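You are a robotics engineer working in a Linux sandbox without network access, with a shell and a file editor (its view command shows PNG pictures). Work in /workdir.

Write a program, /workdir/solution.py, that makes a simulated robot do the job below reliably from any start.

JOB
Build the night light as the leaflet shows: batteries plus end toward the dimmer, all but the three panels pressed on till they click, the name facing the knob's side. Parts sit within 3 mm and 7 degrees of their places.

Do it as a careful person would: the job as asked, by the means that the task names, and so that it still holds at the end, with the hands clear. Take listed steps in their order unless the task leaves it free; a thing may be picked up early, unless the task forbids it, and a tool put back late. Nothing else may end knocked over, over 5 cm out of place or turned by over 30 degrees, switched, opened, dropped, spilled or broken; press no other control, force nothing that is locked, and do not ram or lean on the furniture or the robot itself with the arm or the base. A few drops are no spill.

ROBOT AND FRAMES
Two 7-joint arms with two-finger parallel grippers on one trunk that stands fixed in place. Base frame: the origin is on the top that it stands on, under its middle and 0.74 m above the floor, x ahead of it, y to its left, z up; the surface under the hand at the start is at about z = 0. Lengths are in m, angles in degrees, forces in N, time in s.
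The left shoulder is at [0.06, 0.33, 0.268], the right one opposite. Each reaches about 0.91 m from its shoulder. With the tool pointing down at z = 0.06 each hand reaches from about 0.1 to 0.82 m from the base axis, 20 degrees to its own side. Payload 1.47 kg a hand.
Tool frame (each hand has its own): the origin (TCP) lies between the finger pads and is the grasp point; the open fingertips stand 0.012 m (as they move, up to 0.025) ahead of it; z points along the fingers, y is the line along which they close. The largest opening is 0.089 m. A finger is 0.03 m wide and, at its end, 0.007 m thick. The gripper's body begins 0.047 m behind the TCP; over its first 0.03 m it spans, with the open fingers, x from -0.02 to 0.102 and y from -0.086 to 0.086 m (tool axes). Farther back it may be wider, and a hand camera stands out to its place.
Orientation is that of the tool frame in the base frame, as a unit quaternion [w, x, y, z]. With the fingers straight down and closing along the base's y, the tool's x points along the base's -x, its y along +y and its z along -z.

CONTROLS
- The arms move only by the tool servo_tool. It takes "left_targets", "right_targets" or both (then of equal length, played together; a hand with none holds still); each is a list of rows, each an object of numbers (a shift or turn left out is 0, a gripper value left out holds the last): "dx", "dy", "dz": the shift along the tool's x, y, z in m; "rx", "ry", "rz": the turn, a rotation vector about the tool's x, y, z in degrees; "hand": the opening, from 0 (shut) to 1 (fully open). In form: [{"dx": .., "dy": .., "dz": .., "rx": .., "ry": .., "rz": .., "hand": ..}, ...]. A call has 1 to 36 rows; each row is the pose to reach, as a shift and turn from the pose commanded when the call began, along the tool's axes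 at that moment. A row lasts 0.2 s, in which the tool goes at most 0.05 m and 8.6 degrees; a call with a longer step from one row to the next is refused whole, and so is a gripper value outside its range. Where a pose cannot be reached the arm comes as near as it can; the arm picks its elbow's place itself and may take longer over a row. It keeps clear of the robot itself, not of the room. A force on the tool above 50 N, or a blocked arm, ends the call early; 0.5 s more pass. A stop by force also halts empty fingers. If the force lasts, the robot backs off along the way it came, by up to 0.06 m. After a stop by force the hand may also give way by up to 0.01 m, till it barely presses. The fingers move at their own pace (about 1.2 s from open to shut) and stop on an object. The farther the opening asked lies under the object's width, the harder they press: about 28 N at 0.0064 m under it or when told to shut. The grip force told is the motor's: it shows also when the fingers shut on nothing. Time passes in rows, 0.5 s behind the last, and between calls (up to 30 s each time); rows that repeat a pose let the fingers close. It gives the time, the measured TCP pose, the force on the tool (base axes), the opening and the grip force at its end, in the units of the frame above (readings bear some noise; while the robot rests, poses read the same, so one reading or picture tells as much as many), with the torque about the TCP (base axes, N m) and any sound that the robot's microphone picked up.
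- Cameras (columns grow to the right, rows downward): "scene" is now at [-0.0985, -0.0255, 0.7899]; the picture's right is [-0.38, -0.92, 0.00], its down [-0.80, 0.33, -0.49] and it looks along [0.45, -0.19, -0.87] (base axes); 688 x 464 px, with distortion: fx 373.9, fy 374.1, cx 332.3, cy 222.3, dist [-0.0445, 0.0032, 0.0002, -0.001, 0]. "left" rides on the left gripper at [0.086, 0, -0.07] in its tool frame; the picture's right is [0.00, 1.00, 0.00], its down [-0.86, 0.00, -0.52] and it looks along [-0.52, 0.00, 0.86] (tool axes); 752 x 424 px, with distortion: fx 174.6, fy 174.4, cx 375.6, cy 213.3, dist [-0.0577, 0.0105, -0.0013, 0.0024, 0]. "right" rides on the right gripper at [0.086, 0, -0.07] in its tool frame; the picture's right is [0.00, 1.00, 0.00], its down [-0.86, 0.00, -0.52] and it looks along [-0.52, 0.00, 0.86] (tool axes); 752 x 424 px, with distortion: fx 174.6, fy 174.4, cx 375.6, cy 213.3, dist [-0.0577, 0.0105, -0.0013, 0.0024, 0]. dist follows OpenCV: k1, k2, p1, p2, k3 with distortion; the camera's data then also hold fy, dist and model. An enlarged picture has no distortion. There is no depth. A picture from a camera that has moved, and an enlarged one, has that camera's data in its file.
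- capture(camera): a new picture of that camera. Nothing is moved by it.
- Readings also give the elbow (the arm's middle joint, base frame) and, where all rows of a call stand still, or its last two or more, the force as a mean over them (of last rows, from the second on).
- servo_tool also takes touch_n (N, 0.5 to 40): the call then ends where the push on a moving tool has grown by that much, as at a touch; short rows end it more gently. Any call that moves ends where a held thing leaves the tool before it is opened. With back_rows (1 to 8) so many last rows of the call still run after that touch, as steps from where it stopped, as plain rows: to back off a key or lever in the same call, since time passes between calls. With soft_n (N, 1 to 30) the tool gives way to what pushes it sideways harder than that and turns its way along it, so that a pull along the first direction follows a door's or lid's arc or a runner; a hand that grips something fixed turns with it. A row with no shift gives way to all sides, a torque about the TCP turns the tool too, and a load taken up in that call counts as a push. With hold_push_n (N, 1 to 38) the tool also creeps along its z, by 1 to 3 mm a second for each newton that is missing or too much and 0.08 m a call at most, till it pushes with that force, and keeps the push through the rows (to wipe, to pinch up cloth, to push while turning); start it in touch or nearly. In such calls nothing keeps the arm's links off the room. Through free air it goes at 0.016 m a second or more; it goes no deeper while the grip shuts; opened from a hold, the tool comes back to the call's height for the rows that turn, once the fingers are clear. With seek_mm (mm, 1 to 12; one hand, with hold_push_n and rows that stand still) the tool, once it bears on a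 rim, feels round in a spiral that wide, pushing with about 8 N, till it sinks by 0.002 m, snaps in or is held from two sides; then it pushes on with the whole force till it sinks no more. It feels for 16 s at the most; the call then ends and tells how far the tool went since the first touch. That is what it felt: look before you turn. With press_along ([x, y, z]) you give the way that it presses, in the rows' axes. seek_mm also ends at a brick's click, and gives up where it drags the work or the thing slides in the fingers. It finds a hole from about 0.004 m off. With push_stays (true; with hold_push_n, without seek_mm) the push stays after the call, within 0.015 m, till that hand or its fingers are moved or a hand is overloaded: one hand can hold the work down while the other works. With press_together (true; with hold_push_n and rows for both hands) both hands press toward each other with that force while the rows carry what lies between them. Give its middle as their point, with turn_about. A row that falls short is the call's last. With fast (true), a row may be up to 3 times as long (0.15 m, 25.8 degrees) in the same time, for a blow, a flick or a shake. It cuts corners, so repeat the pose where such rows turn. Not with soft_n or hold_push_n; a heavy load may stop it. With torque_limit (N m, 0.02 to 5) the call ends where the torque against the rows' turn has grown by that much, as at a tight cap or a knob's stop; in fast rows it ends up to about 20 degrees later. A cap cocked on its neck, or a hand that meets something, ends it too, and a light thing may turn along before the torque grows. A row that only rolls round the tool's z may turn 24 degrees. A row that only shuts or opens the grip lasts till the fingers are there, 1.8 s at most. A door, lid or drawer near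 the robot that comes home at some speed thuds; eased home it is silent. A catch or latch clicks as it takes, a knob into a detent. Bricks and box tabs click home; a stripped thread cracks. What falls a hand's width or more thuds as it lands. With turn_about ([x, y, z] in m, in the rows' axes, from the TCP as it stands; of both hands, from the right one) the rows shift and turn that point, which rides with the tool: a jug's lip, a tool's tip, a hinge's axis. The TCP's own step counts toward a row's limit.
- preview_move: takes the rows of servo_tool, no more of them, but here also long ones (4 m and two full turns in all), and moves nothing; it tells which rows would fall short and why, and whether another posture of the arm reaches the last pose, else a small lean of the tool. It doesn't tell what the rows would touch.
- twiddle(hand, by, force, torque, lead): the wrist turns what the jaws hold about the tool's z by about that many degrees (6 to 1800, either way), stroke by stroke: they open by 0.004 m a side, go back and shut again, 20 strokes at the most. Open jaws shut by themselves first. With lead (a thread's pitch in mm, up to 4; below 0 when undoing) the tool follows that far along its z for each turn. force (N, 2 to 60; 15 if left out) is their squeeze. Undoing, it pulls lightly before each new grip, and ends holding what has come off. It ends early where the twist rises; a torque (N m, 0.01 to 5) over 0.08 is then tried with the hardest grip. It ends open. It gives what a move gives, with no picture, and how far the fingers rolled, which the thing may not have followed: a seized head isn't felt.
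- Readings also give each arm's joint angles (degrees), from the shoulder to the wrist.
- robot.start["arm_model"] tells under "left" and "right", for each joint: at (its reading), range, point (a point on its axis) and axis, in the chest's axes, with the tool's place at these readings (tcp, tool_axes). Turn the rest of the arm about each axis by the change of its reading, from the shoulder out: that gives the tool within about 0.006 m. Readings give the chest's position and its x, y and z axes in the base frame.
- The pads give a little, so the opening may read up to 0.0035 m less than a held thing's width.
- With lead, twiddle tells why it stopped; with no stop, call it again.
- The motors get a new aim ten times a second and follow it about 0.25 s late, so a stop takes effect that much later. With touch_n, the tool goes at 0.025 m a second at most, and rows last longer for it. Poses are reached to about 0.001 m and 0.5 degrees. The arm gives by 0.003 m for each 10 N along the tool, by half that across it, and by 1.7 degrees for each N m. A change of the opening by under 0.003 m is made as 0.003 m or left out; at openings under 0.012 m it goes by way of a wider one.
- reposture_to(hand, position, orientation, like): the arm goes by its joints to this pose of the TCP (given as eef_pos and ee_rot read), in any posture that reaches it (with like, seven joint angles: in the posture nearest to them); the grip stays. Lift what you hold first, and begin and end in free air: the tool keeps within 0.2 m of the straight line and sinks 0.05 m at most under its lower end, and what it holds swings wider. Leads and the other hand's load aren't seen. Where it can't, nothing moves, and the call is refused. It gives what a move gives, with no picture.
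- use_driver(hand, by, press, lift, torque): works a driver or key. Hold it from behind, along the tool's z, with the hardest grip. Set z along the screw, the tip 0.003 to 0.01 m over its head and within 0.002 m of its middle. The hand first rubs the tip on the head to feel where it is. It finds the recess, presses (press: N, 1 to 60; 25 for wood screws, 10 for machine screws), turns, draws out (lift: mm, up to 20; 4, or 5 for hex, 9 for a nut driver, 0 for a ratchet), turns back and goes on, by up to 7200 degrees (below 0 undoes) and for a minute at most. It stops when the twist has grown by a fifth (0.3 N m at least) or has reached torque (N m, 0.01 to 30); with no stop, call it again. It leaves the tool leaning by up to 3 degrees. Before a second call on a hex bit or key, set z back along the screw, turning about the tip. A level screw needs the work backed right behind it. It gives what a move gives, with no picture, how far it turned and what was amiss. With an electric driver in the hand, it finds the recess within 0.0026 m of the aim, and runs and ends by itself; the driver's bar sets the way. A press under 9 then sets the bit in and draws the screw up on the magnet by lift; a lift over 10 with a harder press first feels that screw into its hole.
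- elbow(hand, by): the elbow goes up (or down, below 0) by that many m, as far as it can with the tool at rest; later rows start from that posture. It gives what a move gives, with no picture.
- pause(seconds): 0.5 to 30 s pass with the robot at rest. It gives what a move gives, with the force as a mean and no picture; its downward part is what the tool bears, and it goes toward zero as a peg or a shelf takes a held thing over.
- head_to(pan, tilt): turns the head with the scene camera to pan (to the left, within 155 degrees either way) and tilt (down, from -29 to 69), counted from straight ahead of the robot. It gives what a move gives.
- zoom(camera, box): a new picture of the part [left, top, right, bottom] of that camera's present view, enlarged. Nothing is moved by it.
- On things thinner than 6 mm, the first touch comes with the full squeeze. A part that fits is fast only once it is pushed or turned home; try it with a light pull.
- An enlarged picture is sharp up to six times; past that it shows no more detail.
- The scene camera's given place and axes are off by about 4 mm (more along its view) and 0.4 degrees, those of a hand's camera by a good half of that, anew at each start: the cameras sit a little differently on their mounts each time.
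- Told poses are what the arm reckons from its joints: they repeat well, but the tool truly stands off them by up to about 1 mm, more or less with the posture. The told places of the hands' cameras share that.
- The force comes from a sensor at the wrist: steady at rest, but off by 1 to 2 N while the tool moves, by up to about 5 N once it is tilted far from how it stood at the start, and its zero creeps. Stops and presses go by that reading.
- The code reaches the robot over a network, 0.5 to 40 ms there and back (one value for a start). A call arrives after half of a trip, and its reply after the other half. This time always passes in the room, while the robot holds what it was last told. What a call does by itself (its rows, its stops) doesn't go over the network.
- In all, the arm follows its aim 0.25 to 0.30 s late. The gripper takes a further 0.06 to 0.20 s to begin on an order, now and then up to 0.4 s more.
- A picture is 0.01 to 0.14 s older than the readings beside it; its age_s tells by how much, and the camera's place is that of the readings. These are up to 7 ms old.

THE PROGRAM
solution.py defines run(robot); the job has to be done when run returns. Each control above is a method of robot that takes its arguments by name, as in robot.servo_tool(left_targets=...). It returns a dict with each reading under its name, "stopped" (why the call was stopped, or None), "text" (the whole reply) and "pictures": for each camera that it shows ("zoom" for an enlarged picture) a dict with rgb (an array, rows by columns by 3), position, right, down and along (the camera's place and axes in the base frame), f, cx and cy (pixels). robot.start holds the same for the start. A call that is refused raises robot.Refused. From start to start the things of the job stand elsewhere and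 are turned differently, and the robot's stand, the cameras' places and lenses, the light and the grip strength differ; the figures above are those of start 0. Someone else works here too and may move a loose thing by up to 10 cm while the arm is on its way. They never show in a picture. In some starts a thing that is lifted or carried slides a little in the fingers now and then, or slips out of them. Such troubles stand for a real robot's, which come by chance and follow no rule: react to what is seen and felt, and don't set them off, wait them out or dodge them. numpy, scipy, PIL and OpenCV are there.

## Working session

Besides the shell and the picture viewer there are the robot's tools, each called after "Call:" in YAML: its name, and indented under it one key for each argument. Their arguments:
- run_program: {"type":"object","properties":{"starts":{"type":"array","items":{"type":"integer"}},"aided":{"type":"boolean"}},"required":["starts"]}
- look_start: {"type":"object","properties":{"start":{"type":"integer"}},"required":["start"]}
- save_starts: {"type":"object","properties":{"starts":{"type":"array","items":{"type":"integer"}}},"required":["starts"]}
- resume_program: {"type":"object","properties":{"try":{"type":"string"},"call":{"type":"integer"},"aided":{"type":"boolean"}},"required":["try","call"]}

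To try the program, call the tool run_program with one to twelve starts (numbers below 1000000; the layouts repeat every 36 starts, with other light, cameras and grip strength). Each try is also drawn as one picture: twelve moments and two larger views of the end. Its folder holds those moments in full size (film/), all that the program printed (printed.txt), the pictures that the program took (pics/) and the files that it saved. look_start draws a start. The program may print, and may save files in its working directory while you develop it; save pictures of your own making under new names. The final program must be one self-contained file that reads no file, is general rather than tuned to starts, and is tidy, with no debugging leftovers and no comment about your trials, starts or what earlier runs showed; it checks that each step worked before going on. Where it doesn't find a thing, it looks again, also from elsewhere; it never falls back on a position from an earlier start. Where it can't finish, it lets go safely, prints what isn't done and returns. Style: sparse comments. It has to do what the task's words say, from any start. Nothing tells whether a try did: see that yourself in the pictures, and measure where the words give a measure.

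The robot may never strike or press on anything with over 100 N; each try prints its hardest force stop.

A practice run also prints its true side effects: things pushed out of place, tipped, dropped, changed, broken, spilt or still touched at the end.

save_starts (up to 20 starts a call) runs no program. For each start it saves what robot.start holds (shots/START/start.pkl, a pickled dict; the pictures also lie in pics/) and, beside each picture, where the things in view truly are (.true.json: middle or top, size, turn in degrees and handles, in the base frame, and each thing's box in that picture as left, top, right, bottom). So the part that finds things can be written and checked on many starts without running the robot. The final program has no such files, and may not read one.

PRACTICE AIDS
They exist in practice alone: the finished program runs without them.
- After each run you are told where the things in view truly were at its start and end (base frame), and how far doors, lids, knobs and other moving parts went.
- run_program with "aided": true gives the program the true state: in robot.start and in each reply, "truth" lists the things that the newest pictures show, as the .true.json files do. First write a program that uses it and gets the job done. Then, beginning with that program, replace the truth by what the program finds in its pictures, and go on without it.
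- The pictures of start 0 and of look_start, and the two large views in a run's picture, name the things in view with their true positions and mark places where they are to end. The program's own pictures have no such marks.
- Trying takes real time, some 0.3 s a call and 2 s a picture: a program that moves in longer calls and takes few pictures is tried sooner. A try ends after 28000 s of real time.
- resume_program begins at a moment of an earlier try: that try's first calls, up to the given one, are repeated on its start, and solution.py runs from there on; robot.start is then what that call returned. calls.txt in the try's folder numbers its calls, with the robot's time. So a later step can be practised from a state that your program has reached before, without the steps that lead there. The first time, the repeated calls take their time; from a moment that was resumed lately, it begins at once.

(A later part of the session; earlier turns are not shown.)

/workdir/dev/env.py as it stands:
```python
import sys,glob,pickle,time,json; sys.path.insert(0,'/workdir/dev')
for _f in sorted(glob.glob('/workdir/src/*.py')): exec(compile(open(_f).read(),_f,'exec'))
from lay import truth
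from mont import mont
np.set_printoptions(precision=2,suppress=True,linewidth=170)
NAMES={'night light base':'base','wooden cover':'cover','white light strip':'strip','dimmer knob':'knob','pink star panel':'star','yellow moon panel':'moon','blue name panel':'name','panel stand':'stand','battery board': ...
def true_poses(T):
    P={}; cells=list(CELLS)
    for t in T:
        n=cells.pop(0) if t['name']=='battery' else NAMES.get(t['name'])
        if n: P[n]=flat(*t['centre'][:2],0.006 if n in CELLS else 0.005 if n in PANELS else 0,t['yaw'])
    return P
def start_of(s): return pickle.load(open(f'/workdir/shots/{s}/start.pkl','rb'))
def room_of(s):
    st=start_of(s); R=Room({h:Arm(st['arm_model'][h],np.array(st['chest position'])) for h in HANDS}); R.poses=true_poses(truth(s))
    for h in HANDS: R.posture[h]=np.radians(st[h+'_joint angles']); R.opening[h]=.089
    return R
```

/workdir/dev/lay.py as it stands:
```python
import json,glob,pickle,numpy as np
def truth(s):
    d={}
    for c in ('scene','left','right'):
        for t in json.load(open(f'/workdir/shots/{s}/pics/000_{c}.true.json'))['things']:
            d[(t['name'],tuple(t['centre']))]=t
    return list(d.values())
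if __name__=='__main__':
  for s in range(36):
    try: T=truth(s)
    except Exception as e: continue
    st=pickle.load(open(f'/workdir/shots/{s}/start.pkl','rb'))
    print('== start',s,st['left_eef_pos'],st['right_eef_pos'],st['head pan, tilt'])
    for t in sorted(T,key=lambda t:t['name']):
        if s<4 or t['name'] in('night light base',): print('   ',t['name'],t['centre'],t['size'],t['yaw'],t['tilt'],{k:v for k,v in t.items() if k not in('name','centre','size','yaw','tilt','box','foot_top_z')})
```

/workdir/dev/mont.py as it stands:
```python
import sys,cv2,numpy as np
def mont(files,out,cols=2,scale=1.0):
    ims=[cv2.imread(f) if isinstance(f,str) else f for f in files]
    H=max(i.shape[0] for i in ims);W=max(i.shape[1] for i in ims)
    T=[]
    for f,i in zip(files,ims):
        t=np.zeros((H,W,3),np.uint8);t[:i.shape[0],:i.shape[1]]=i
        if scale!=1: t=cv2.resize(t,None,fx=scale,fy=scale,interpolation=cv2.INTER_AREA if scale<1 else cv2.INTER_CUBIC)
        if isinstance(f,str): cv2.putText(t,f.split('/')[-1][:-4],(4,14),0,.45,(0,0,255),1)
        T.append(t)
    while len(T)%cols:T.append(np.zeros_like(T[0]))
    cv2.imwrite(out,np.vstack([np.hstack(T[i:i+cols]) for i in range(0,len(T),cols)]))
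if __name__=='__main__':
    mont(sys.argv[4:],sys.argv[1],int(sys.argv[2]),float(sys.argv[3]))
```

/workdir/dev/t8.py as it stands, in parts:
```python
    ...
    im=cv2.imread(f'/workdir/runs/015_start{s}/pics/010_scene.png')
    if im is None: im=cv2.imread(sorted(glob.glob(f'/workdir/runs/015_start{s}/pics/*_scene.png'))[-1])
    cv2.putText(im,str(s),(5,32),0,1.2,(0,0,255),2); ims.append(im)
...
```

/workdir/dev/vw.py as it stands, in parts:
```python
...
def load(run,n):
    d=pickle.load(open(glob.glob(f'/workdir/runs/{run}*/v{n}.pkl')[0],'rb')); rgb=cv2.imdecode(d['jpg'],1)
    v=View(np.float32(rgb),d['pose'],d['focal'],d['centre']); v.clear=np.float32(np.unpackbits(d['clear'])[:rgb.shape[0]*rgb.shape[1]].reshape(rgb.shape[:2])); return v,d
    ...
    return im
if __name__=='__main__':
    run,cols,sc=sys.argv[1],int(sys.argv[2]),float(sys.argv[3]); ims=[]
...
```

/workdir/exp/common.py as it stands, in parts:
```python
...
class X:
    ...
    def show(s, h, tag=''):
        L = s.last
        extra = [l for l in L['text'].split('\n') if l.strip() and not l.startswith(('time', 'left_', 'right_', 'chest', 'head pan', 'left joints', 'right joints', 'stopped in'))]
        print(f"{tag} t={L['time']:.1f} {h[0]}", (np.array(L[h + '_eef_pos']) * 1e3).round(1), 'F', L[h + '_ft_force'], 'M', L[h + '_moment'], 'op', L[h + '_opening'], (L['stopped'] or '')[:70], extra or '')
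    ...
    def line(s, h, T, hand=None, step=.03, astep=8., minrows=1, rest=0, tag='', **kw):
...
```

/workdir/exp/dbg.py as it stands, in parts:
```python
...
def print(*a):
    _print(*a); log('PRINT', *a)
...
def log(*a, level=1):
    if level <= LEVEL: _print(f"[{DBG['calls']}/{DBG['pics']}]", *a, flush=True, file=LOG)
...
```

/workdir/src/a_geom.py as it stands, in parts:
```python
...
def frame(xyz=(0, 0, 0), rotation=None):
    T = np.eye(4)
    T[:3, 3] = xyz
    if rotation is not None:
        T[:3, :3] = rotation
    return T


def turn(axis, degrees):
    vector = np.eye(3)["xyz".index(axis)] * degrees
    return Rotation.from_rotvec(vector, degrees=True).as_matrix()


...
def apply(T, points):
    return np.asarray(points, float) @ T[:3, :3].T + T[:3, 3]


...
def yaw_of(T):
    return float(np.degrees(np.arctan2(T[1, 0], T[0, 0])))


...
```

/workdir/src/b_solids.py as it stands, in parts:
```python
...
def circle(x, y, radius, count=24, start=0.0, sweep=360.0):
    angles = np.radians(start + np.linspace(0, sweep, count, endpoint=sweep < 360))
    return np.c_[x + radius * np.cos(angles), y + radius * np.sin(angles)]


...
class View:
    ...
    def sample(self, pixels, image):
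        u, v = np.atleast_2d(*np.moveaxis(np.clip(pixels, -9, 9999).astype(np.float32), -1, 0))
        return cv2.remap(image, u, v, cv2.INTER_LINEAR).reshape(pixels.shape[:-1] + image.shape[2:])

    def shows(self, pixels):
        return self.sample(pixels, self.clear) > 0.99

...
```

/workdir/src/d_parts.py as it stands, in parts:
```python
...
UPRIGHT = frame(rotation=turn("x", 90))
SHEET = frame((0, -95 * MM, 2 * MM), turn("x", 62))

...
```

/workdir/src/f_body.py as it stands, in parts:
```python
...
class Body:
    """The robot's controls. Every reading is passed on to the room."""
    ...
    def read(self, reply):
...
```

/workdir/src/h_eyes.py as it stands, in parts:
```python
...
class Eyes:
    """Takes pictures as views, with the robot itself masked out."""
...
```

View /workdir/pics/m.png

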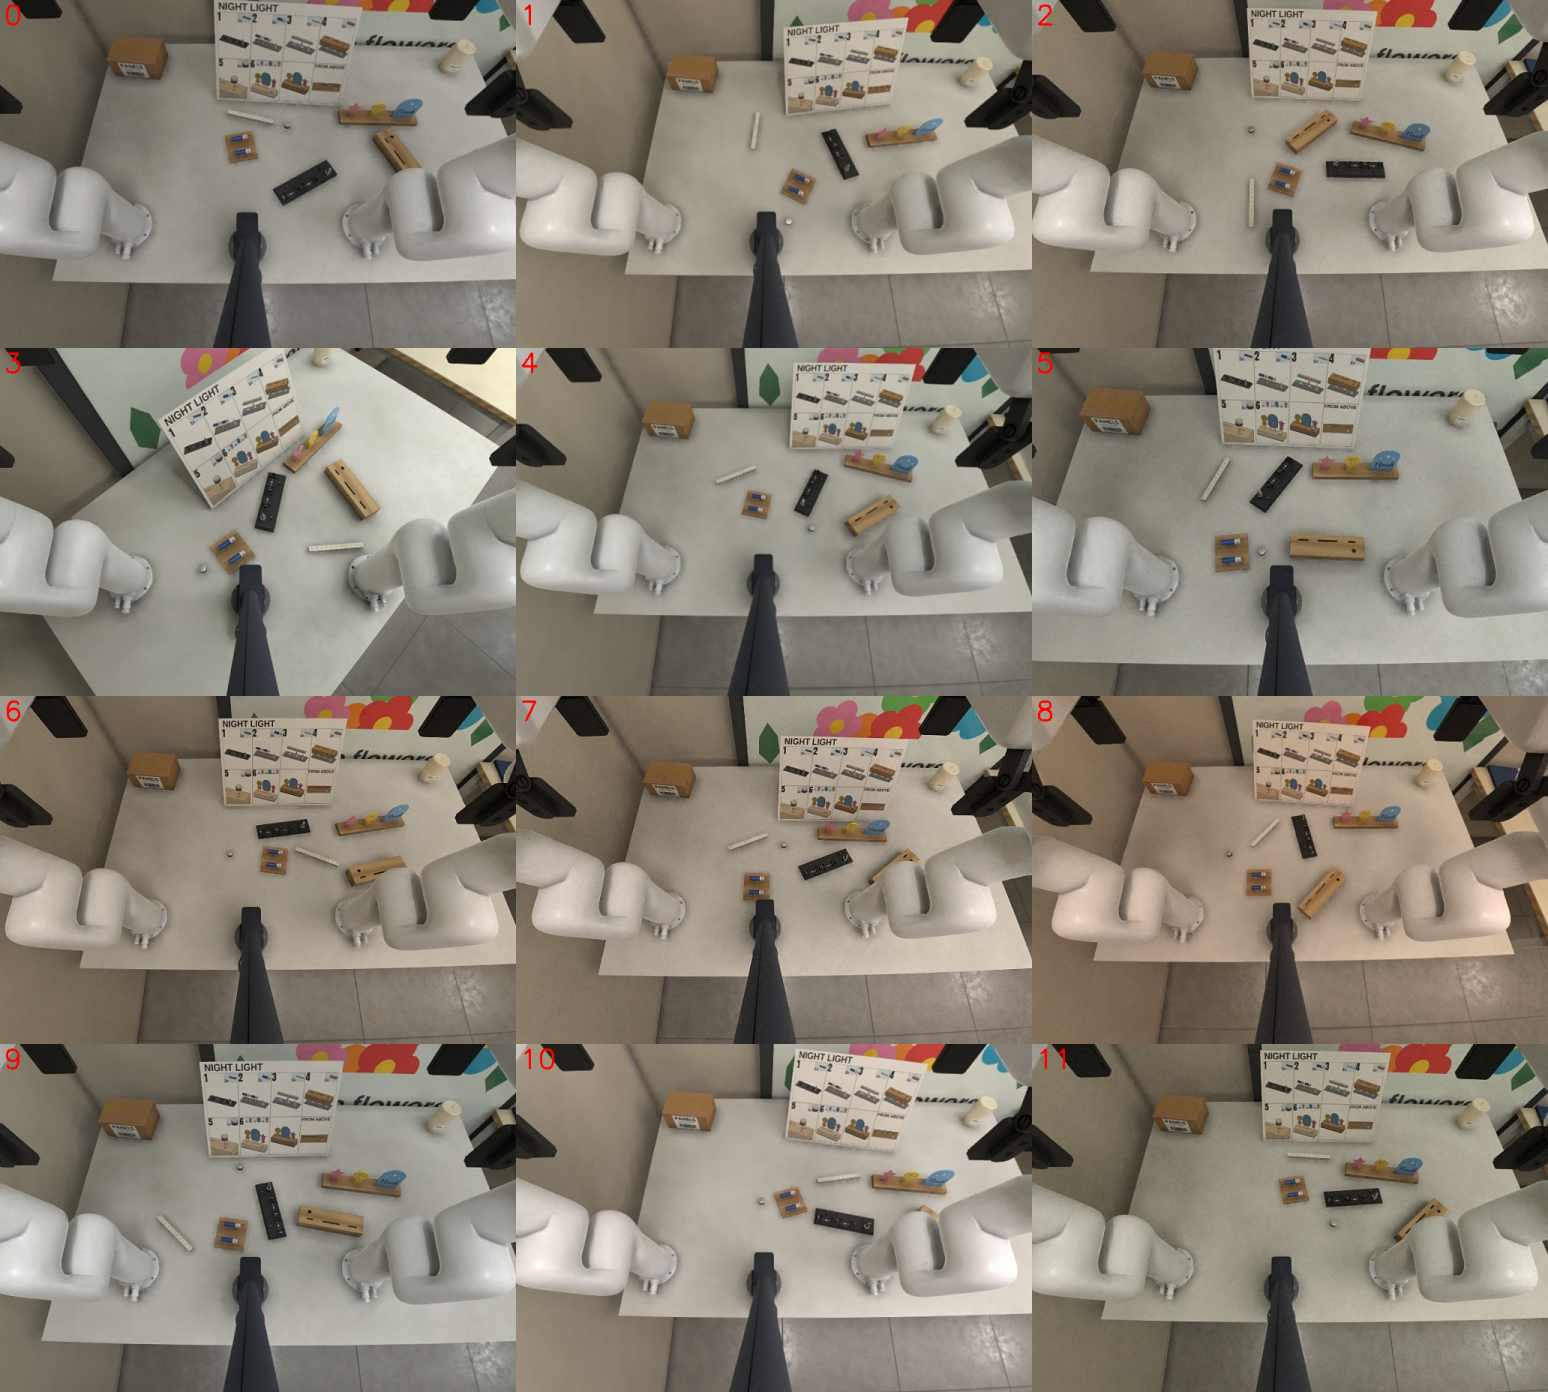

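```bash
cd /workdir; cat > dev/t9.py <<'E'
from env import *
def ortho(f,z=0,area=(-.4,1.0,-1.0,1.0),res=.004):
    im=cv2.imread(f); c=json.load(open(f[:-4]+'.json'))
    xs=np.arange(area[1],area[0],-res); ys=np.arange(area[3],area[2],-res)
    P=np.stack(np.meshgrid(xs,ys,[z],indexing='ij'),-1)[:,:,0]
    L=(P-c['position'])@np.c_[c['right'],c['down'],c['along']]
    K=np.array([[c['f'],0,c['cx']],[0,c.get('fy',c['f']),c['cy']],[0,0,1]])
    px=cv2.projectPoints(L.reshape(-1,3),np.zeros(3),np.zeros(3),K,np.array(c.get('dist',[0]*5),float))[0].reshape(*L.shape[:2],2).astype('f')
    o=cv2.remap(im,px[...,0],px[...,1],1)
    for y in np.arange(-1,1,.1): cv2.line(o,(int((area[3]-y)/res),0),(int((area[3]-y)/res),999),(0,0,255) if abs(y-.5)<.01 else (90,90,90),1) if y>.35 else 0
    for x in (.6,.7,.8,.9): cv2.line(o,(0,int((area[1]-x)/res)),(999,int((area[1]-x)/res)),(0,0,255) if x==.7 else (90,90,90),1)
    return o
if __name__=='__main__':
    ims=[]
    for s in range(12):
        f=sorted(glob.glob(f'/workdir/runs/015_start{s}/pics/*_scene.png'))[-1]
        o=ortho(f); cv2.putText(o,str(s),(5,32),0,1.,(0,0,255),2); ims.append(o)
    mont(ims,'/workdir/pics/m.png',3,1)
    for s in range(36):
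        T=truth(s); l=[t for t in T if t['name']=='leaflet'][0]
        print(s,l['centre'][:2],l['yaw'],[(t['name'],t['centre'][:2],t['yaw']) for t in T if t['name'] not in NAMES and t['name']!='battery'], [(t['centre'][:2],t['yaw']) for t in T if t['name']=='panel stand'])
E
cd dev; python3 t9.py
```

```text
0 [0.576, -0.109] -93.0 [('pillar candle', [0.65, -0.75], -83.0)] [([0.419, -0.432], -91.0)]
1 [0.593, -0.27] -82.0 [] [([0.372, -0.498], -83.0)]
2 [0.629, -0.095] -92.0 [] [([0.365, -0.378], -106.0)]
3 [0.482, 0.027] -47.0 [] [([0.505, -0.213], -43.0)]
4 [0.631, -0.309] -89.0 [('pillar candle', [0.65, -0.75], -83.0)] [([0.439, -0.443], -106.0)]
5 [0.58, -0.024] -93.0 [] [([0.389, -0.224], -90.0)]
6 [0.596, -0.106] -90.0 [('pillar candle', [0.65, -0.75], -83.0)] [([0.41, -0.452], -80.0)]
7 [0.509, -0.263] -91.0 [('pillar candle', [0.6, -0.75], -83.0)] [([0.35, -0.336], -93.0)]
8 [0.626, -0.107] -95.0 [('pillar candle', [0.65, -0.65], -83.0)] [([0.428, -0.347], -90.0)]
9 [0.554, -0.061] -89.0 [('stock carton', [0.6, 0.44], -97.0)] [([0.343, -0.369], -98.0)]
10 [0.609, -0.299] -98.0 [] [([0.345, -0.513], -95.0)]
11 [0.642, -0.14] -90.0 [('pillar candle', [0.65, -0.75], -83.0)] [([0.403, -0.36], -97.0)]
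12 [0.591, -0.218] -90.0 [] [([0.305, -0.37], -109.0)]
13 [0.575, 0.032] -47.0 [] [([0.427, -0.146], -55.0)]
14 [0.539, 0.034] -93.0 [] [([0.344, -0.224], -81.0)]
15 [0.6, -0.113] -96.0 [('stock carton', [0.65, 0.39], -97.0)] [([0.42, -0.441], -93.0)]
16 [0.546, -0.162] -80.0 [] [([0.367, -0.291], -91.0)]
17 [0.425, 0.099] -53.0 [('pillar candle', [0.919, -0.283], -38.0)] [([0.502, -0.309], -33.0)]
18 [0.508, 0.0] -92.0 [('stock carton', [0.55, 0.49], -97.0)] [([0.354, -0.324], -89.0)]
19 [0.548, 0.064] -93.0 [('stock carton', [0.65, 0.59], -97.0)] [([0.346, -0.255], -104.0)]
20 [0.627, -0.213] -85.0 [('pillar candle', [0.65, -0.75], -83.0)] [([0.432, -0.445], -80.0)]
21 [0.608, -0.202] -99.0 [('pillar candle', [0.65, -0.75], -83.0)] [([0.4, -0.457], -92.0)]
22 [0.599, -0.142] -97.0 [] [([0.409, -0.274], -95.0)]
23 [0.455, 0.039] -43.0 [] [([0.481, -0.209], -45.0)]
24 [0.625, -0.275] -88.0 [('pillar candle', [0.65, -0.75], -83.0)] [([0.432, -0.445], -108.0)]
25 [0.575, 0.095] -86.0 [] [([0.39, -0.104], -85.0)]
26 [0.605, 0.077] -87.0 [] [([0.384, -0.237], -111.0)]
27 [0.605, 0.138] -87.0 [('stock carton', [0.65, 0.59], -97.0)] [([0.473, -0.225], -84.0)]
28 [0.601, -0.263] -85.0 [] [([0.392, -0.433], -81.0)]
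29 [0.604, -0.139] -99.0 [('pillar candle', [0.65, -0.75], -83.0)] [([0.396, -0.423], -93.0)]
30 [0.635, -0.156] -91.0 [] [([0.443, -0.283], -79.0)]
31 [0.585, -0.147] -90.0 [] [([0.327, -0.404], -114.0)]
32 [0.634, 0.017] -87.0 [] [([0.422, -0.252], -103.0)]
33 [0.511, 0.072] -89.0 [('pillar candle', [0.55, -0.6], -83.0)] [([0.349, -0.268], -97.0)]
34 [0.612, -0.045] -87.0 [] [([0.398, -0.237], -106.0)]
35 [0.611, -0.193] -92.0 [('pillar candle', [0.65, -0.65], -83.0)] [([0.346, -0.313], -82.0)]
```

View /workdir/pics/m.png

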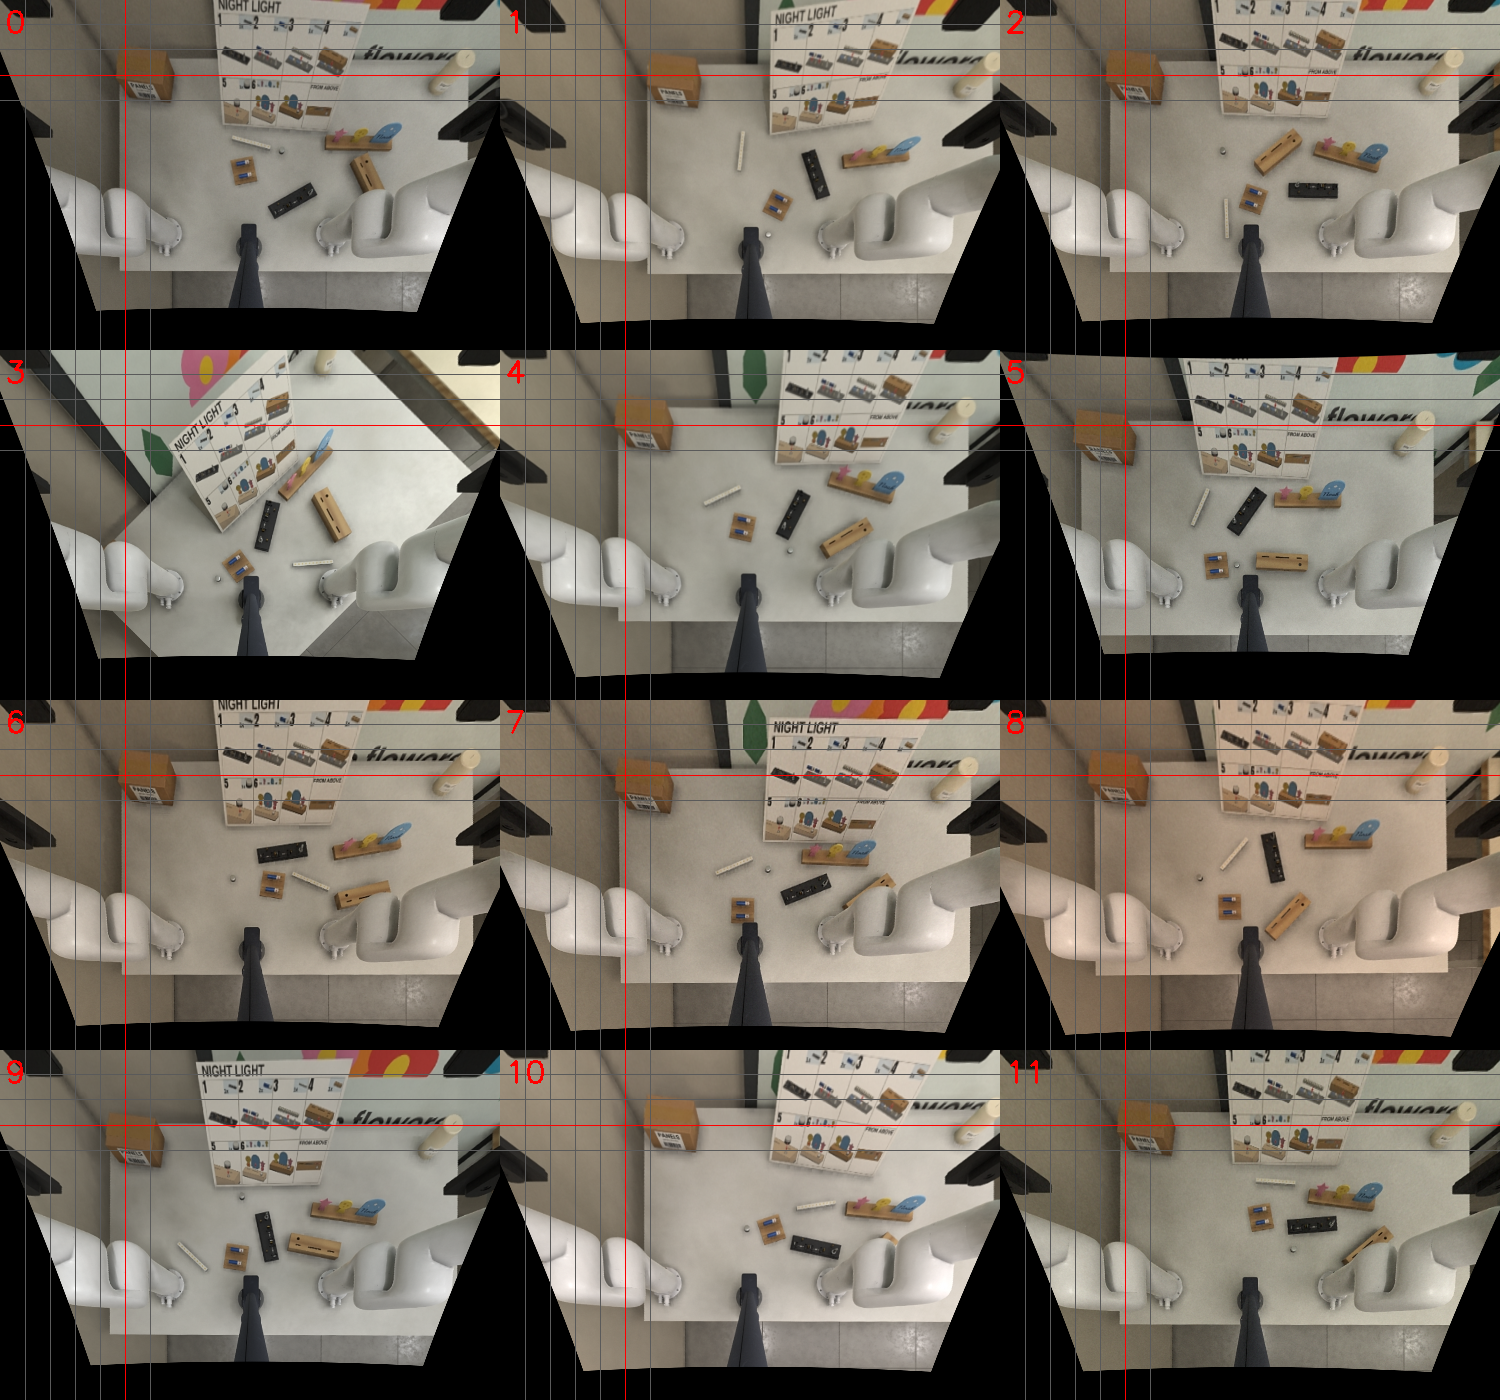

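```bash
cd /workdir; grep -n -E "PRINT|plan|posture|STOPPED" runs/018_start10/log.txt | cut -c1-260 | tail -42; echo; grep -n -A12 "plan second" runs/018_start3/log.txt | cut -c1-220 | head -30; sed -n 103,118p runs/018_start3/calls.txt
```

```text
24:[26/10] plan first battery left 15.5 [ 0.    0.   29.06] 0
61:[81/17] plan second battery left 17.6 [ 0.    0.   29.06] 0
100:[136/24] plan strip left 19.4 [ 0.    0.   32.76] 0
140:[190/31] plan cover right 12.1 [ 5.52  0.   38.61] 15
150:[220/34] plan cover left 19.1 [ 0.    0.   39.33] 0
159:[241/37]    posture right [ 91.  -0.  -1.  45.   0. 135.   0.] [ 55.   0.   0.  45.   0. 135.   0.] [ 71.  -0. -16.  46.  -0. 135.   0.]
177:[263/39]    posture right [ 71.  -0. -16.  46.  -0. 135.   0.] [ 20.   0.   0.  45.   0. 135.   0.] [ 52.  -0. -31.  46.  -0. 135.   0.]
190:[280/40] plan knob left 13.6 [ 6.49  0.   31.59] 15
199:[299/43]    posture right [ 67.  -0. -12.  45.  -0. 135.  -0.] [ 20.   0.   0.  45.   0. 135.   0.] [ 48.  -0. -28.  45.  -0. 135.  -0.]
200:[301/43] PRINT knob: reposture_to was refused: it found no way there; nothing moved
221:[334/46]    posture right [102. -20.  -2.  53.  -1. 147.  10.] [ 20.   0.   0.  45.   0. 135.   0.] [ 40.  -0. -20.  45.   0. 135.  -0.]
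234:[353/48] plan star left 12.3 [-12.33   0.    72.35] 30
235:[358/48] PRINT star: reposture_to was refused: it found no way there; nothing moved
236:[358/48] plan star left 12.1 [-12.33   0.    72.35] 30
237:[360/48] PRINT star: reposture_to was refused: it found no way there; nothing moved
238:[360/48] plan star left 12.1 [-12.33   0.    72.35] 30
239:[362/48] PRINT star: reposture_to was refused: it found no way there; nothing moved
240:[362/48] plan star left 12.1 [-12.33   0.    72.35] 30
241:[364/48] PRINT star: reposture_to was refused: it found no way there; nothing moved
242:[364/48] PRINT Stopped: reposture_to was refused: it found no way there; nothing moved.
243:[366/48]    posture right [ 40.  -0. -20.  45.   0. 135.   0.] [ 20.   0.   0.  45.   0. 135.   0.] [ 40.  -0. -20.  45.   0. 135.   0.]

67:[96/19] plan second battery right 12.1 [ 0.    8.97 27.16] 24
68-[99/19]    posture right [ 35.  -9.   7. 140.   2.  50.  54.] [ 78.   2.  -6. 126.  15.  72. -61.] [ 53.   2.  20. 126.  14.  72. -60.]
69-[101/20]    recognise second battery 2 ['0.90/76', '0.89/75'] [0.25, 0.03]
70-[101/20]   spot second battery [118.2  36.9   6. ] -53.7 err [0.2 0.1 0. ] 0.3 tilt 9
71-[105/21]    measure second battery 0.89 134 [-0.15 -0.13  0.07  0.01  0.06  0.16]
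72-[105/21]    measure second battery 0.89 134 [ 0.03 -0.01  0.01  0.01  0.05  0.01]
73-[105/21]   near second battery [118.   36.9   6. ] -53.5 err [ 0.1 -0.   0. ] 0.5 tilt 9
74-[109/21]    grip 0.0144
75-[113/22]    load second battery 1.0 30 [-0.2  -0.16 -0.23  0.17  0.38 -0.04]
76-[113/22]   load second battery [118.   36.2 133.9] -53.9 err [-0.1  0.1 -0.1] 0.1 tilt 10
77-[115/22] HEARD thud
78-[115/22] STOPPED stopped (right hand): the held thing left the tool; the commanded pose is now the measured one
79-[115/22] PRINT second battery: stopped (right hand): the held thing left the tool; the commanded pose is now the measured one
--
82:[127/29] plan second battery right 15.4 [ 0.    0.   29.06] 0
83-[133/30]    recognise second battery 4 [] 
84-[134/31]    recognise second battery 6 [] 
85-[134/31] PRINT second battery: the second battery is not where it was
86-[146/38]    recognise second battery 8 ['0.98/54', '0.96/53'] [0.07, -0.01]
87-[146/38]   stock second battery [207.2  23.2   6. ] 6.7 err [-4.2 -3.3  6. ] -0.3 tilt 10
88:[146/38] plan second battery right 15.4 [ 0.    0.   29.06] 0
89-[152/39]    recognise second battery 2 [] 
90-[153/40]    recognise second battery 6 [] 
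91-[153/40] PRINT second battery: the second battery is not where it was
92-[165/47]    recognise second battery 8 ['0.98/54', '0.96/53'] [0.08, -0.01]
93-[165/47]   stock second battery [207.2  23.2   6. ] 6.7 err [-4.2 -3.3  6. ] -0.3 tilt 10
94:[165/47] plan second battery right 15.4 [ 0.    0.   29.06] 0
95-[171/48]    recognise second battery 2 [] 
96-[172/49]    recognise second battery 4 [] 
97-[172/49] PRINT second battery: the second battery is not where it was
103 126.5 s servo_tool
104 127.6 s pause
105 127.6 s zoom
106 129.1 s servo_tool
107 129.9 s servo_tool
108 130.7 s servo_tool
109 132.1 s servo_tool
110 133.2 s servo_tool
111 134.6 s servo_tool
112 135.6 s pause
113 135.7 s zoom
114 136.6 s reposture_to
115 138.9 s reposture_to
116 139.8 s reposture_to
117 141.5 s reposture_to
118 143.2 s reposture_to
```

```bash
cd /workdir; cat src/a_geom.py src/b_solids.py
```

```text
"""Builds the night light: batteries, light strip, cover, knob and three panels."""
import copy
import functools
import itertools
from collections import namedtuple

import cv2
import numpy as np
from scipy.sparse.csgraph import shortest_path
from scipy.spatial.transform import Rotation

MM = 0.001


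# ---------------------------------------------------------------- frames

def unit(v):
    return v / np.maximum(np.linalg.norm(v, axis=-1, keepdims=True), 1e-12)


def dots(a, b):
    return np.sum(a * b, -1)


def ramp(x, zero, one):
    return np.clip((x - zero) / (one - zero), 0, 1)


def frame(xyz=(0, 0, 0), rotation=None):
    T = np.eye(4)
    T[:3, 3] = xyz
    if rotation is not None:
        T[:3, :3] = rotation
    return T


def turn(axis, degrees):
    vector = np.eye(3)["xyz".index(axis)] * degrees
    return Rotation.from_rotvec(vector, degrees=True).as_matrix()


def flat(x, y, z=0.0, yaw=0.0):
    return frame((x, y, z), turn("z", yaw))


def inv(T):
    return frame(-T[:3, :3].T @ T[:3, 3], T[:3, :3].T)


def apply(T, points):
    return np.asarray(points, float) @ T[:3, :3].T + T[:3, 3]


def twist(v):
    return frame(v[:3], Rotation.from_rotvec(v[3:]).as_matrix())


def untwist(T):
    return np.r_[T[:3, 3], Rotation.from_matrix(T[:3, :3]).as_rotvec()]


def yaw_of(T):
    return float(np.degrees(np.arctan2(T[1, 0], T[0, 0])))


def wrap(degrees):
    return (degrees + 180.0) % 360.0 - 180.0


def raised(T, height):
    return frame((0, 0, height)) @ T


def gap_between(A, B):
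    d = untwist(inv(A) @ B)
    return float(np.linalg.norm(d[:3])), float(np.degrees(np.linalg.norm(d[3:])))


def lean_of(T):
    """Degrees between the z axis and the vertical, up or down."""
    return float(np.degrees(np.arccos(min(abs(T[2, 2]), 1.0))))


# ---------------------------------------------------------------- shapes

COLOURS = {
    "table": (185, 185, 185), "black": (55, 55, 55), "brass": (190, 145, 45),
    "steel": (170, 170, 170), "print": (205, 205, 205), "wood": (178, 142, 96),
    "hole": (60, 48, 34), "white": (220, 220, 220), "led": (220, 180, 65),
    "cell": (45, 80, 168), "pink": (190, 110, 135), "yellow": (178, 157, 50),
    "sky": (100, 152, 200), "skip": (0, 0, 0),
}
# Hue in degrees, how far it may stray, and the least saturation.
HUES = {"wood": (30, 11, 0.3), "led": (45, 11, 0.33), "yellow": (52, 8, 0.45), "pink": (342, 18, 0.25),
        "sky": (204, 9, 0.3), "cell": (221, 10, 0.5)}
KINDS = list(COLOURS)
KIND = {name: i for i, name in enumerate(KINDS)}
DARK_KINDS = ("black", "hole")


def contrast_table():
    """The RGB weights that best tell each kind from each other kind; zero where none do."""
    table = np.zeros((len(KINDS), len(KINDS), 3))
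    for a, b in itertools.permutations(KINDS, 2):
        step = np.subtract(COLOURS[a], COLOURS[b], dtype=float)
        dark = (a in DARK_KINDS) + (b in DARK_KINDS)
        if dark == 0:
            step -= 0.9 * step.mean()
        if dark < 2 and "skip" not in (a, b) and np.linalg.norm(step) > 30:
            table[KIND[a], KIND[b]] = unit(step)
    return table


CONTRAST = contrast_table()


class Solid:
    """A convex prism, given in mm by its anticlockwise outline and its two heights."""

    def __init__(self, kind, outline, z0, z1, place=np.eye(4), pitch=2.5, edges=True):
        self.kind = KIND[kind]
        outline = np.asarray(outline, float) * MM
        count = len(outline)
        low = apply(place, np.c_[outline, np.full(count, z0 * MM)])
        high = apply(place, np.c_[outline, np.full(count, z1 * MM)])
        up = place[:3, 2]
        sides = unit(np.cross(np.roll(low, -1, 0) - low, up))
        self.corners = np.vstack([low, high])
        self.normals = np.vstack([sides, -up, up])
        self.offsets = np.r_[np.sum(sides * low, 1), -up @ low[0], up @ high[0]]
        samples = [np.zeros((0, 12))]
        for i in range(count if edges else 0):
            j = (i + 1) % count
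            for a, b, n1, n2 in ((low[i], low[j], sides[i], -up), (high[i], high[j], sides[i], up),
                                 (low[i], high[i], sides[i], sides[i - 1])):
                length = np.linalg.norm(b - a)
                if length > 0.6 * MM:
                    n = max(1, int(length / (pitch * MM) + 0.37))
                    points = a + np.outer((np.arange(n) + 0.5) / n, b - a)
                    samples.append(np.c_[points, np.tile(np.r_[unit(b - a), n1, n2], (n, 1))])
        self.samples = np.vstack(samples)

    def depth(self, eye, rays):
        slope = rays @ self.normals.T
        t = (self.offsets - self.normals @ eye) / np.where(np.abs(slope) < 1e-12, 1e-12, slope)
        enter = np.where(slope < 0, t, -np.inf).max(1)
        leave = np.where(slope < 0, np.inf, t).min(1)
        return np.where((enter < leave) & (enter > 0), enter, np.inf)

    def moved(self, pose, edges=True):
        solid, spin = copy.copy(self), pose[:3, :3].T
        solid.corners, solid.normals = apply(pose, self.corners), self.normals @ spin
        solid.offsets = self.offsets + solid.normals @ pose[:3, 3]
        samples = self.samples[:None if edges else 0]
        solid.samples = (samples.reshape(-1, 4, 3) @ spin).reshape(-1, 12) + np.r_[pose[:3, 3], np.zeros(9)]
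        return solid


def rectangle(x0, x1, y0, y1):
    return [(x0, y0), (x1, y0), (x1, y1), (x0, y1)]


def circle(x, y, radius, count=24, start=0.0, sweep=360.0):
    angles = np.radians(start + np.linspace(0, sweep, count, endpoint=sweep < 360))
    return np.c_[x + radius * np.cos(angles), y + radius * np.sin(angles)]


def block(kind, x, y, length, width, z0, z1, **options):
    outline = rectangle(x - length / 2, x + length / 2, y - width / 2, y + width / 2)
    return Solid(kind, outline, z0, z1, **options)


def post(kind, x, y, radius, z0, z1, count=24, **options):
    return Solid(kind, circle(x, y, radius, count), z0, z1, **options)


def first_hit(eye, rays, groups):
    """Kind and depth of what each ray meets first; groups hold (solids, pose)."""
    depth = np.full(len(rays), np.inf)
    kind = np.full(len(rays), KIND["table"])
    for solids, pose in groups:
        local_eye, local_rays = apply(inv(pose), eye), rays @ pose[:3, :3]
        for solid in solids:
            d = solid.depth(local_eye, local_rays)
            nearer = d < depth
            depth[nearer], kind[nearer] = d[nearer], solid.kind
    return kind, depth


# ---------------------------------------------------------------- fitting shapes to pictures

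class View:
    """An undistorted picture with its camera's pose (x right, y down, z ahead)."""

    def __init__(self, rgb, pose, focal, centre):
        self.rgb, self.pose, self.focal, self.centre = rgb, pose, focal, np.asarray(centre, float)
        self.smooth = cv2.GaussianBlur(rgb, (0, 0), 0.7)
        self.clear = np.ones(rgb.shape[:2], np.float32)

    @property
    def eye(self):
        return self.pose[:3, 3]

    def pixels(self, points):
        local = (np.asarray(points) - self.eye) @ self.pose[:3, :3]
        return self.centre + self.focal * local[..., :2] / np.maximum(local[..., 2:], 1e-4)

    def rays(self, pixels):
        xy = (np.asarray(pixels, float) - self.centre) / self.focal
        return unit(np.concatenate([xy, np.ones_like(xy[..., :1])], -1) @ self.pose[:3, :3].T)

    def sample(self, pixels, image):
        u, v = np.atleast_2d(*np.moveaxis(np.clip(pixels, -9, 9999).astype(np.float32), -1, 0))
        return cv2.remap(image, u, v, cv2.INTER_LINEAR).reshape(pixels.shape[:-1] + image.shape[2:])

    def shows(self, pixels):
        return self.sample(pixels, self.clear) > 0.99

    def hide_balls(self, balls):
        height, width = self.clear.shape
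        rays = self.rays(np.moveaxis(np.mgrid[2:width:4, 2:height:4], 0, -1))
        to = balls[:, :3] - self.eye
        tangent = np.sqrt(np.maximum(dots(to, to) - balls[:, 3] ** 2, 1e-6))
        free = np.all(rays @ to.T < tangent, -1).T.astype(np.float32)
        self.clear *= cv2.resize(free, (width, height), interpolation=cv2.INTER_NEAREST)

    def hide_solids(self, solids, pose):
        for solid in solids:
            pixels = np.clip(self.pixels(apply(pose, solid.corners)), -2e4, 2e4)
            cv2.fillConvexPoly(self.clear, cv2.convexHull(pixels.round().astype(np.int32)), 0)

    def colours_at(self, points):
        pixels = self.pixels(points)
        return self.sample(pixels, self.smooth)[self.shows(pixels)]

    def likeness(self):
        """How much each pixel looks like each coloured kind, taking the brighter dull pixels for grey."""
        usable = self.smooth[::4, ::4][self.clear[::4, ::4] > 0]
        dull = usable[(usable.min(1) > 0.73 * usable.max(1)) & (usable.min(1) > 80)]
        grey = np.median(dull[dull.sum(1) >= np.median(dull.sum(1))], 0) if len(dull) > 200 else 170.0
        hue, colour, light = cv2.split(cv2.cvtColor(np.float32(self.smooth / grey), cv2.COLOR_RGB2HSV))
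        maps = {"black": ramp(light, 0.6, 0.4) * ramp(colour, 0.55, 0.35)}
        for kind, (middle, half, least) in HUES.items():
            maps[kind] = ramp(np.abs(wrap(hue - middle)), half + 5, half) * ramp(colour, least - 0.1, least)
            maps[kind] *= ramp(light, 0.12, 0.22)
        return maps


def outline_in(view, solids, pose, others=()):
    """The points of the solids' outlines that this view should show as edges."""
    samples = np.vstack([s.samples for s in solids])
    owner = np.repeat(np.arange(len(solids)), [len(s.samples) for s in solids])
    sight = samples[:, :3] - apply(inv(pose), view.eye)
    keep = np.sum(sight * samples[:, 6:9], 1) * np.sum(sight * samples[:, 9:], 1) < 0
    keep &= view.shows(view.pixels(apply(pose, samples[:, :3])))
    index = np.flatnonzero(keep)
    if not len(index):
        return None
    samples, sight = samples[index], sight[index]
    out = unit(np.cross(samples[:, 3:6], sight))
    out *= np.sign(np.sum(out * (samples[:, 6:9] + samples[:, 9:]), 1))[:, None]
    points, out = apply(pose, samples[:, :3]), out @ pose[:3, :3].T
    offsets = np.array([-0.25, 0.25, -0.6, 1.2])[:, None, None] * MM
    rays = unit(points + offsets * out - view.eye).reshape(-1, 3)
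    kind, depth = (a.reshape(4, -1) for a in first_hit(view.eye, rays, [(solids, pose), *others]))
    own = np.array([s.kind for s in solids])[owner[index]]
    distance = np.linalg.norm(sight, axis=1)
    weights = CONTRAST[own, kind[1]]
    keep = (kind[0] == own) & (kind[2] == own) & (kind[1] == kind[3]) & weights.any(1)
    keep &= depth[1] > distance - 1.5 * MM
    return dict(point=samples[keep, :3], tangent=samples[keep, 3:6], out=out[keep],
                weights=weights[keep], kind=own[keep]) if keep.any() else None


def find_edges(view, outline, pose, reach):
    """Adds to an outline the planes through the eye in which its edges were found."""
    points = apply(pose, outline["point"])
    tangent = outline["tangent"] @ pose[:3, :3].T
    at = view.pixels(points)
    along = unit(view.pixels(points + MM * tangent) - at)
    across = along[:, ::-1] * (1, -1)
    scale = np.sum((view.pixels(points + MM * outline["out"]) - at) * across, 1) / MM
    across, scale = across * np.sign(scale)[:, None], np.abs(scale)
    span = np.maximum(reach * scale, 2.0)
    stride = max(0.5, np.median(span) / 24)
    half = max(2, int(round(min(0.5 * MM * np.median(scale), 2.0) / stride)))
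    count = int(min(span.max(), 2 * np.median(span)) / stride) + half + 1
    steps = np.arange(-count, count + 1) * stride
    line = at[:, None] + steps[:, None] * across[:, None]
    side = np.clip(0.5 * MM * scale, 0.5, 2.5)[:, None, None] * along[:, None]
    profile = sum(view.sample(line + k * side, view.smooth) for k in (-1, 0, 1)) / 3
    signal = np.einsum("nkc,nc->nk", profile, outline["weights"])
    kernel = np.r_[np.ones(half), 0, -np.ones(half)][None] / half
    response = cv2.filter2D(signal, -1, kernel, borderType=cv2.BORDER_REPLICATE)
    peak = (response >= np.roll(response, 1, 1)) & (response > np.roll(response, -1, 1))
    peak &= (np.abs(steps) <= span[:, None]) & (cv2.erode(np.uint8(view.shows(line)), np.ones((1, 2 * half + 1))) > 0)
    peak[:, :half] = peak[:, -half:] = False
    merit = np.minimum(response, 40) + 0.15 * response
    merit = np.where(peak, merit * (1 - 0.5 * (steps / span[:, None]) ** 2), -1)
    rows, best = np.arange(len(at)), np.clip(merit.argmax(1), 1, len(steps) - 2)
    before, top, after = (response[rows, best + k] for k in (-1, 0, 1))
    shift = 0.5 * (before - after) / np.minimum(before - 2 * top + after, -1e-6)
    found = at + (steps[best] + np.clip(shift, -1, 1) * stride)[:, None] * across
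    plane = unit(np.cross(view.rays(found), view.rays(found + along))) @ view.pose[:3, :3]
    seen = (merit[rows, best] > 0) & (top > 8)
    return dict(outline, plane=plane, seen=seen, grain=np.maximum(0.12 * MM, 0.35 / scale))


def edge_errors(edges, pose_in_camera):
    """Misses of the edges in m, and how they change with the thing's and the camera's pose."""
    plane = edges["plane"]
    in_camera = apply(pose_in_camera, edges["point"])
    local = plane @ pose_in_camera[:3, :3]
    by_thing = np.c_[local, np.cross(edges["point"], local)]
    by_camera = -np.c_[plane, np.cross(in_camera, plane)]
    return np.sum(plane * in_camera, 1), by_thing, by_camera


def robust_weights(edges, error, width):
    width = np.maximum(width, 4 * edges["grain"])
    return edges["seen"] * np.clip(1 - (error / width) ** 2, 0, 1) ** 2 / (3 * edges["grain"]) ** 2


def spread(mm, degrees):
    return np.r_[np.multiply(mm, MM), np.radians(degrees)]


class Fit:
    def __init__(self, pose, score=0.0, count=0, shares=None, covariance=None):
        self.pose, self.score, self.count = pose, score, count
        self.shares, self.covariance = shares or {}, covariance


def fit_pose(views, solids, guess, freedom, reaches=(5, 3, 1.5, 0.8), others=()):
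    """Moves the solids from guess, as far as freedom lets them, onto the views' edges."""
    pose, stiffness = guess, np.diag(1 / freedom ** 2)
    for reach in np.multiply(reaches, MM):
        found = []
        for view in views:
            outline = outline_in(view, solids, pose, others)
            if outline:
                found.append((view, find_edges(view, outline, pose, reach)))
        if not found:
            return Fit(pose)
        for width in reach * np.array([1.5, 1.0, 0.7, 0.5, 0.5]):
            H, g = stiffness.copy(), stiffness @ untwist(inv(guess) @ pose)
            for view, edges in found:
                error, J, _ = edge_errors(edges, inv(view.pose) @ pose)
                weighted = J.T * robust_weights(edges, error, width)
                H, g = H + weighted @ J, g + weighted @ error
            pose = pose @ twist(-np.linalg.solve(H, g))
    good, kinds = [], []
    for view, edges in found:
        error = edge_errors(edges, inv(view.pose) @ pose)[0]
        good.append(edges["seen"] & (np.abs(error) < np.maximum(0.45 * MM, 2.5 * edges["grain"])))
        kinds.append(edges["kind"])
    good, kinds = np.concatenate(good), np.concatenate(kinds)
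    shares = {KINDS[k]: good[kinds == k].mean() for k in set(kinds) if np.sum(kinds == k) >= 6}
    return Fit(pose, good.mean(), int(good.sum()), shares, np.linalg.inv(H))
```

```bash
cd /workdir; cat >> src/g_search.py <<'E'


def find_table(views, step=0.005, reach=1.4):
    """The pose of the table top's middle, from where its four edges show. Its x points to the back wall."""
    offsets = np.arange(-reach, reach, step)
    grid = np.stack(np.meshgrid(offsets, offsets, [0.0], indexing="ij"), -1)[:, :, 0]
    slopes, seen = 0.0, 0.3
    for view in views:
        pixels = view.pixels(grid)
        light = cv2.GaussianBlur(np.log(view.sample(pixels, view.smooth).sum(-1) + 60), (0, 0), 1.0)
        clear = cv2.erode(np.float32(view.shows(pixels)), np.ones((7, 7)))[..., None]
        slope = np.stack(np.gradient(light), -1)
        slopes, seen = slopes + clear * slope / (np.linalg.norm(slope, axis=-1, keepdims=True) + 0.02), seen + clear
    slopes, (deep, wide) = np.float32(slopes / seen), np.round(TABLE_SIZE / 2 / step).astype(int)
    options = []
    for yaw in np.arange(-60, 60.1, 1.0):
        spin = turn("z", yaw)
        rows, columns = np.moveaxis(np.float32((grid @ spin.T + reach)[..., :2] / step), -1, 0)
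        ahead, left = np.moveaxis(cv2.remap(slopes, columns, rows, cv2.INTER_LINEAR) @ spin[:2, :2], -1, 0)
        ahead, left = cv2.blur(ahead, (2 * wide + 1, 1)), cv2.blur(left, (1, 2 * deep + 1))
        merit = np.roll(ahead, deep, 0) - np.roll(ahead, -deep, 0) + np.roll(left, wide, 1) - np.roll(left, -wide, 1)
        merit[np.any(np.abs(grid[..., :2]) > TABLE_SIZE / 2, -1)] = -1
        options.append((merit.max(), frame(spin @ grid.reshape(-1, 3)[merit.argmax()], spin)))
    return max(options, key=lambda option: option[0])
E
python3 - <<'E'
import re
p='/workdir/src/d_parts.py'; s=open(p).read()
s=s.replace('''SHEET = frame(''','''TABLE_SIZE = np.array([0.85, 1.4])
SHEET = frame(''')
open(p,'w').write(s)
E
cat > dev/t10.py <<'E'
from env import *
from multiprocessing import Pool
class FR:
    Refused=Exception
def one(s):
    r=FR(); r.start=start_of(s); b=Body(r); e=Eyes(b)
    V=[e.view(c,p) for c,p in e.lens.items()]
    t=time.time(); m,P=find_table(V); t=time.time()-t
    far=apply(P,[.425,.7,0])
    v=V[list(e.lens).index('scene')]
    im=np.ascontiguousarray(np.uint8(v.rgb)[:,:,::-1])
    for a,b_ in zip([(-1,-1),(1,-1),(1,1),(-1,1)],[(1,-1),(1,1),(-1,1),(-1,-1)]):
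        for p in v.pixels(apply(P,np.linspace([*(a*TABLE_SIZE/2),0],[*(b_*TABLE_SIZE/2),0],40))): cv2.circle(im,tuple(np.int32(np.clip(p,-99,999))),3,(0,0,255),-1)
    return s,round(float(m),2),P,far,t,im
if __name__=='__main__':
    R=Pool(4).map(one,range(36))
    for s,m,P,far,t,im in R: print(s,m,P[:2,3],round(yaw_of(P)),'corner',far[:2],round(t,1))
    pickle.dump({r[0]:r[2] for r in R},open('/workdir/dev/tables.pkl','wb'))
    mont([r[-1] for r in R],'/workdir/pics/m.png',6,.38)
E
cd dev; nproc; OMP_NUM_THREADS=1 python3 t10.py
```

```text
2
0 1.61 [ 0.34 -0.18] 0 corner [0.76 0.52] 6.4
1 1.62 [ 0.33 -0.28] 0 corner [0.75 0.42] 6.9
2 1.55 [ 0.33 -0.14] 0 corner [0.76 0.56] 5.9
3 1.18 [ 0.3  -0.11] 45 corner [0.1  0.69] 6.4
4 1.21 [ 0.34 -0.18] 0 corner [0.76 0.52] 4.9
5 1.16 [ 0.28 -0.03] 0 corner [0.71 0.67] 5.6
6 1.64 [ 0.32 -0.18] 0 corner [0.75 0.52] 5.1
7 1.27 [ 0.29 -0.18] 0 corner [0.72 0.52] 5.8
8 1.46 [ 0.33 -0.08] 0 corner [0.75 0.62] 6.2
9 1.51 [ 0.28 -0.13] 0 corner [0.71 0.57] 6.0
10 1.64 [ 0.34 -0.28] 0 corner [0.76 0.42] 5.1
11 1.38 [ 0.33 -0.18] 0 corner [0.75 0.52] 5.4
12 1.31 [ 0.29 -0.18] 0 corner [0.71 0.52] 4.4
13 1.19 [ 0.29 -0.11] 45 corner [0.1  0.69] 5.4
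14 1.32 [ 0.28 -0.03] 0 corner [0.71 0.67] 5.2
15 1.49 [ 0.33 -0.18] 0 corner [0.76 0.52] 6.4
16 1.05 [ 0.29 -0.08] 0 corner [0.71 0.62] 5.2
17 1.0 [ 0.29 -0.1 ] 45 corner [0.1  0.69] 6.8
18 0.98 [ 0.23 -0.08] 0 corner [0.66 0.62] 6.4
19 1.03 [0.34 0.02] 0 corner [0.76 0.72] 6.0
20 1.45 [ 0.33 -0.19] 0 corner [0.76 0.51] 7.2
21 1.58 [ 0.33 -0.18] 0 corner [0.76 0.52] 6.1
22 1.34 [ 0.33 -0.08] 0 corner [0.76 0.62] 6.5
23 1.4 [ 0.29 -0.1 ] 45 corner [0.1  0.69] 5.0
24 1.34 [ 0.34 -0.18] 0 corner [0.76 0.52] 6.4
25 1.42 [0.33 0.12] 0 corner [0.76 0.82] 6.4
26 1.73 [0.33 0.02] 0 corner [0.76 0.72] 5.8
27 1.72 [0.33 0.02] 0 corner [0.76 0.72] 4.6
28 1.66 [ 0.33 -0.18] 0 corner [0.75 0.52] 5.1
29 1.58 [ 0.32 -0.18] 0 corner [0.75 0.52] 5.7
30 1.6 [ 0.33 -0.08] 0 corner [0.76 0.62] 5.7
31 1.4 [ 0.29 -0.13] 0 corner [0.71 0.57] 5.0
32 1.28 [0.33 0.02] 0 corner [0.76 0.72] 3.8
33 1.53 [ 0.23 -0.04] 0 corner [0.66 0.66] 6.5
34 1.29 [0.33 0.02] 0 corner [0.75 0.72] 5.6
35 1.32 [ 0.33 -0.09] 0 corner [0.76 0.61] 3.6
```

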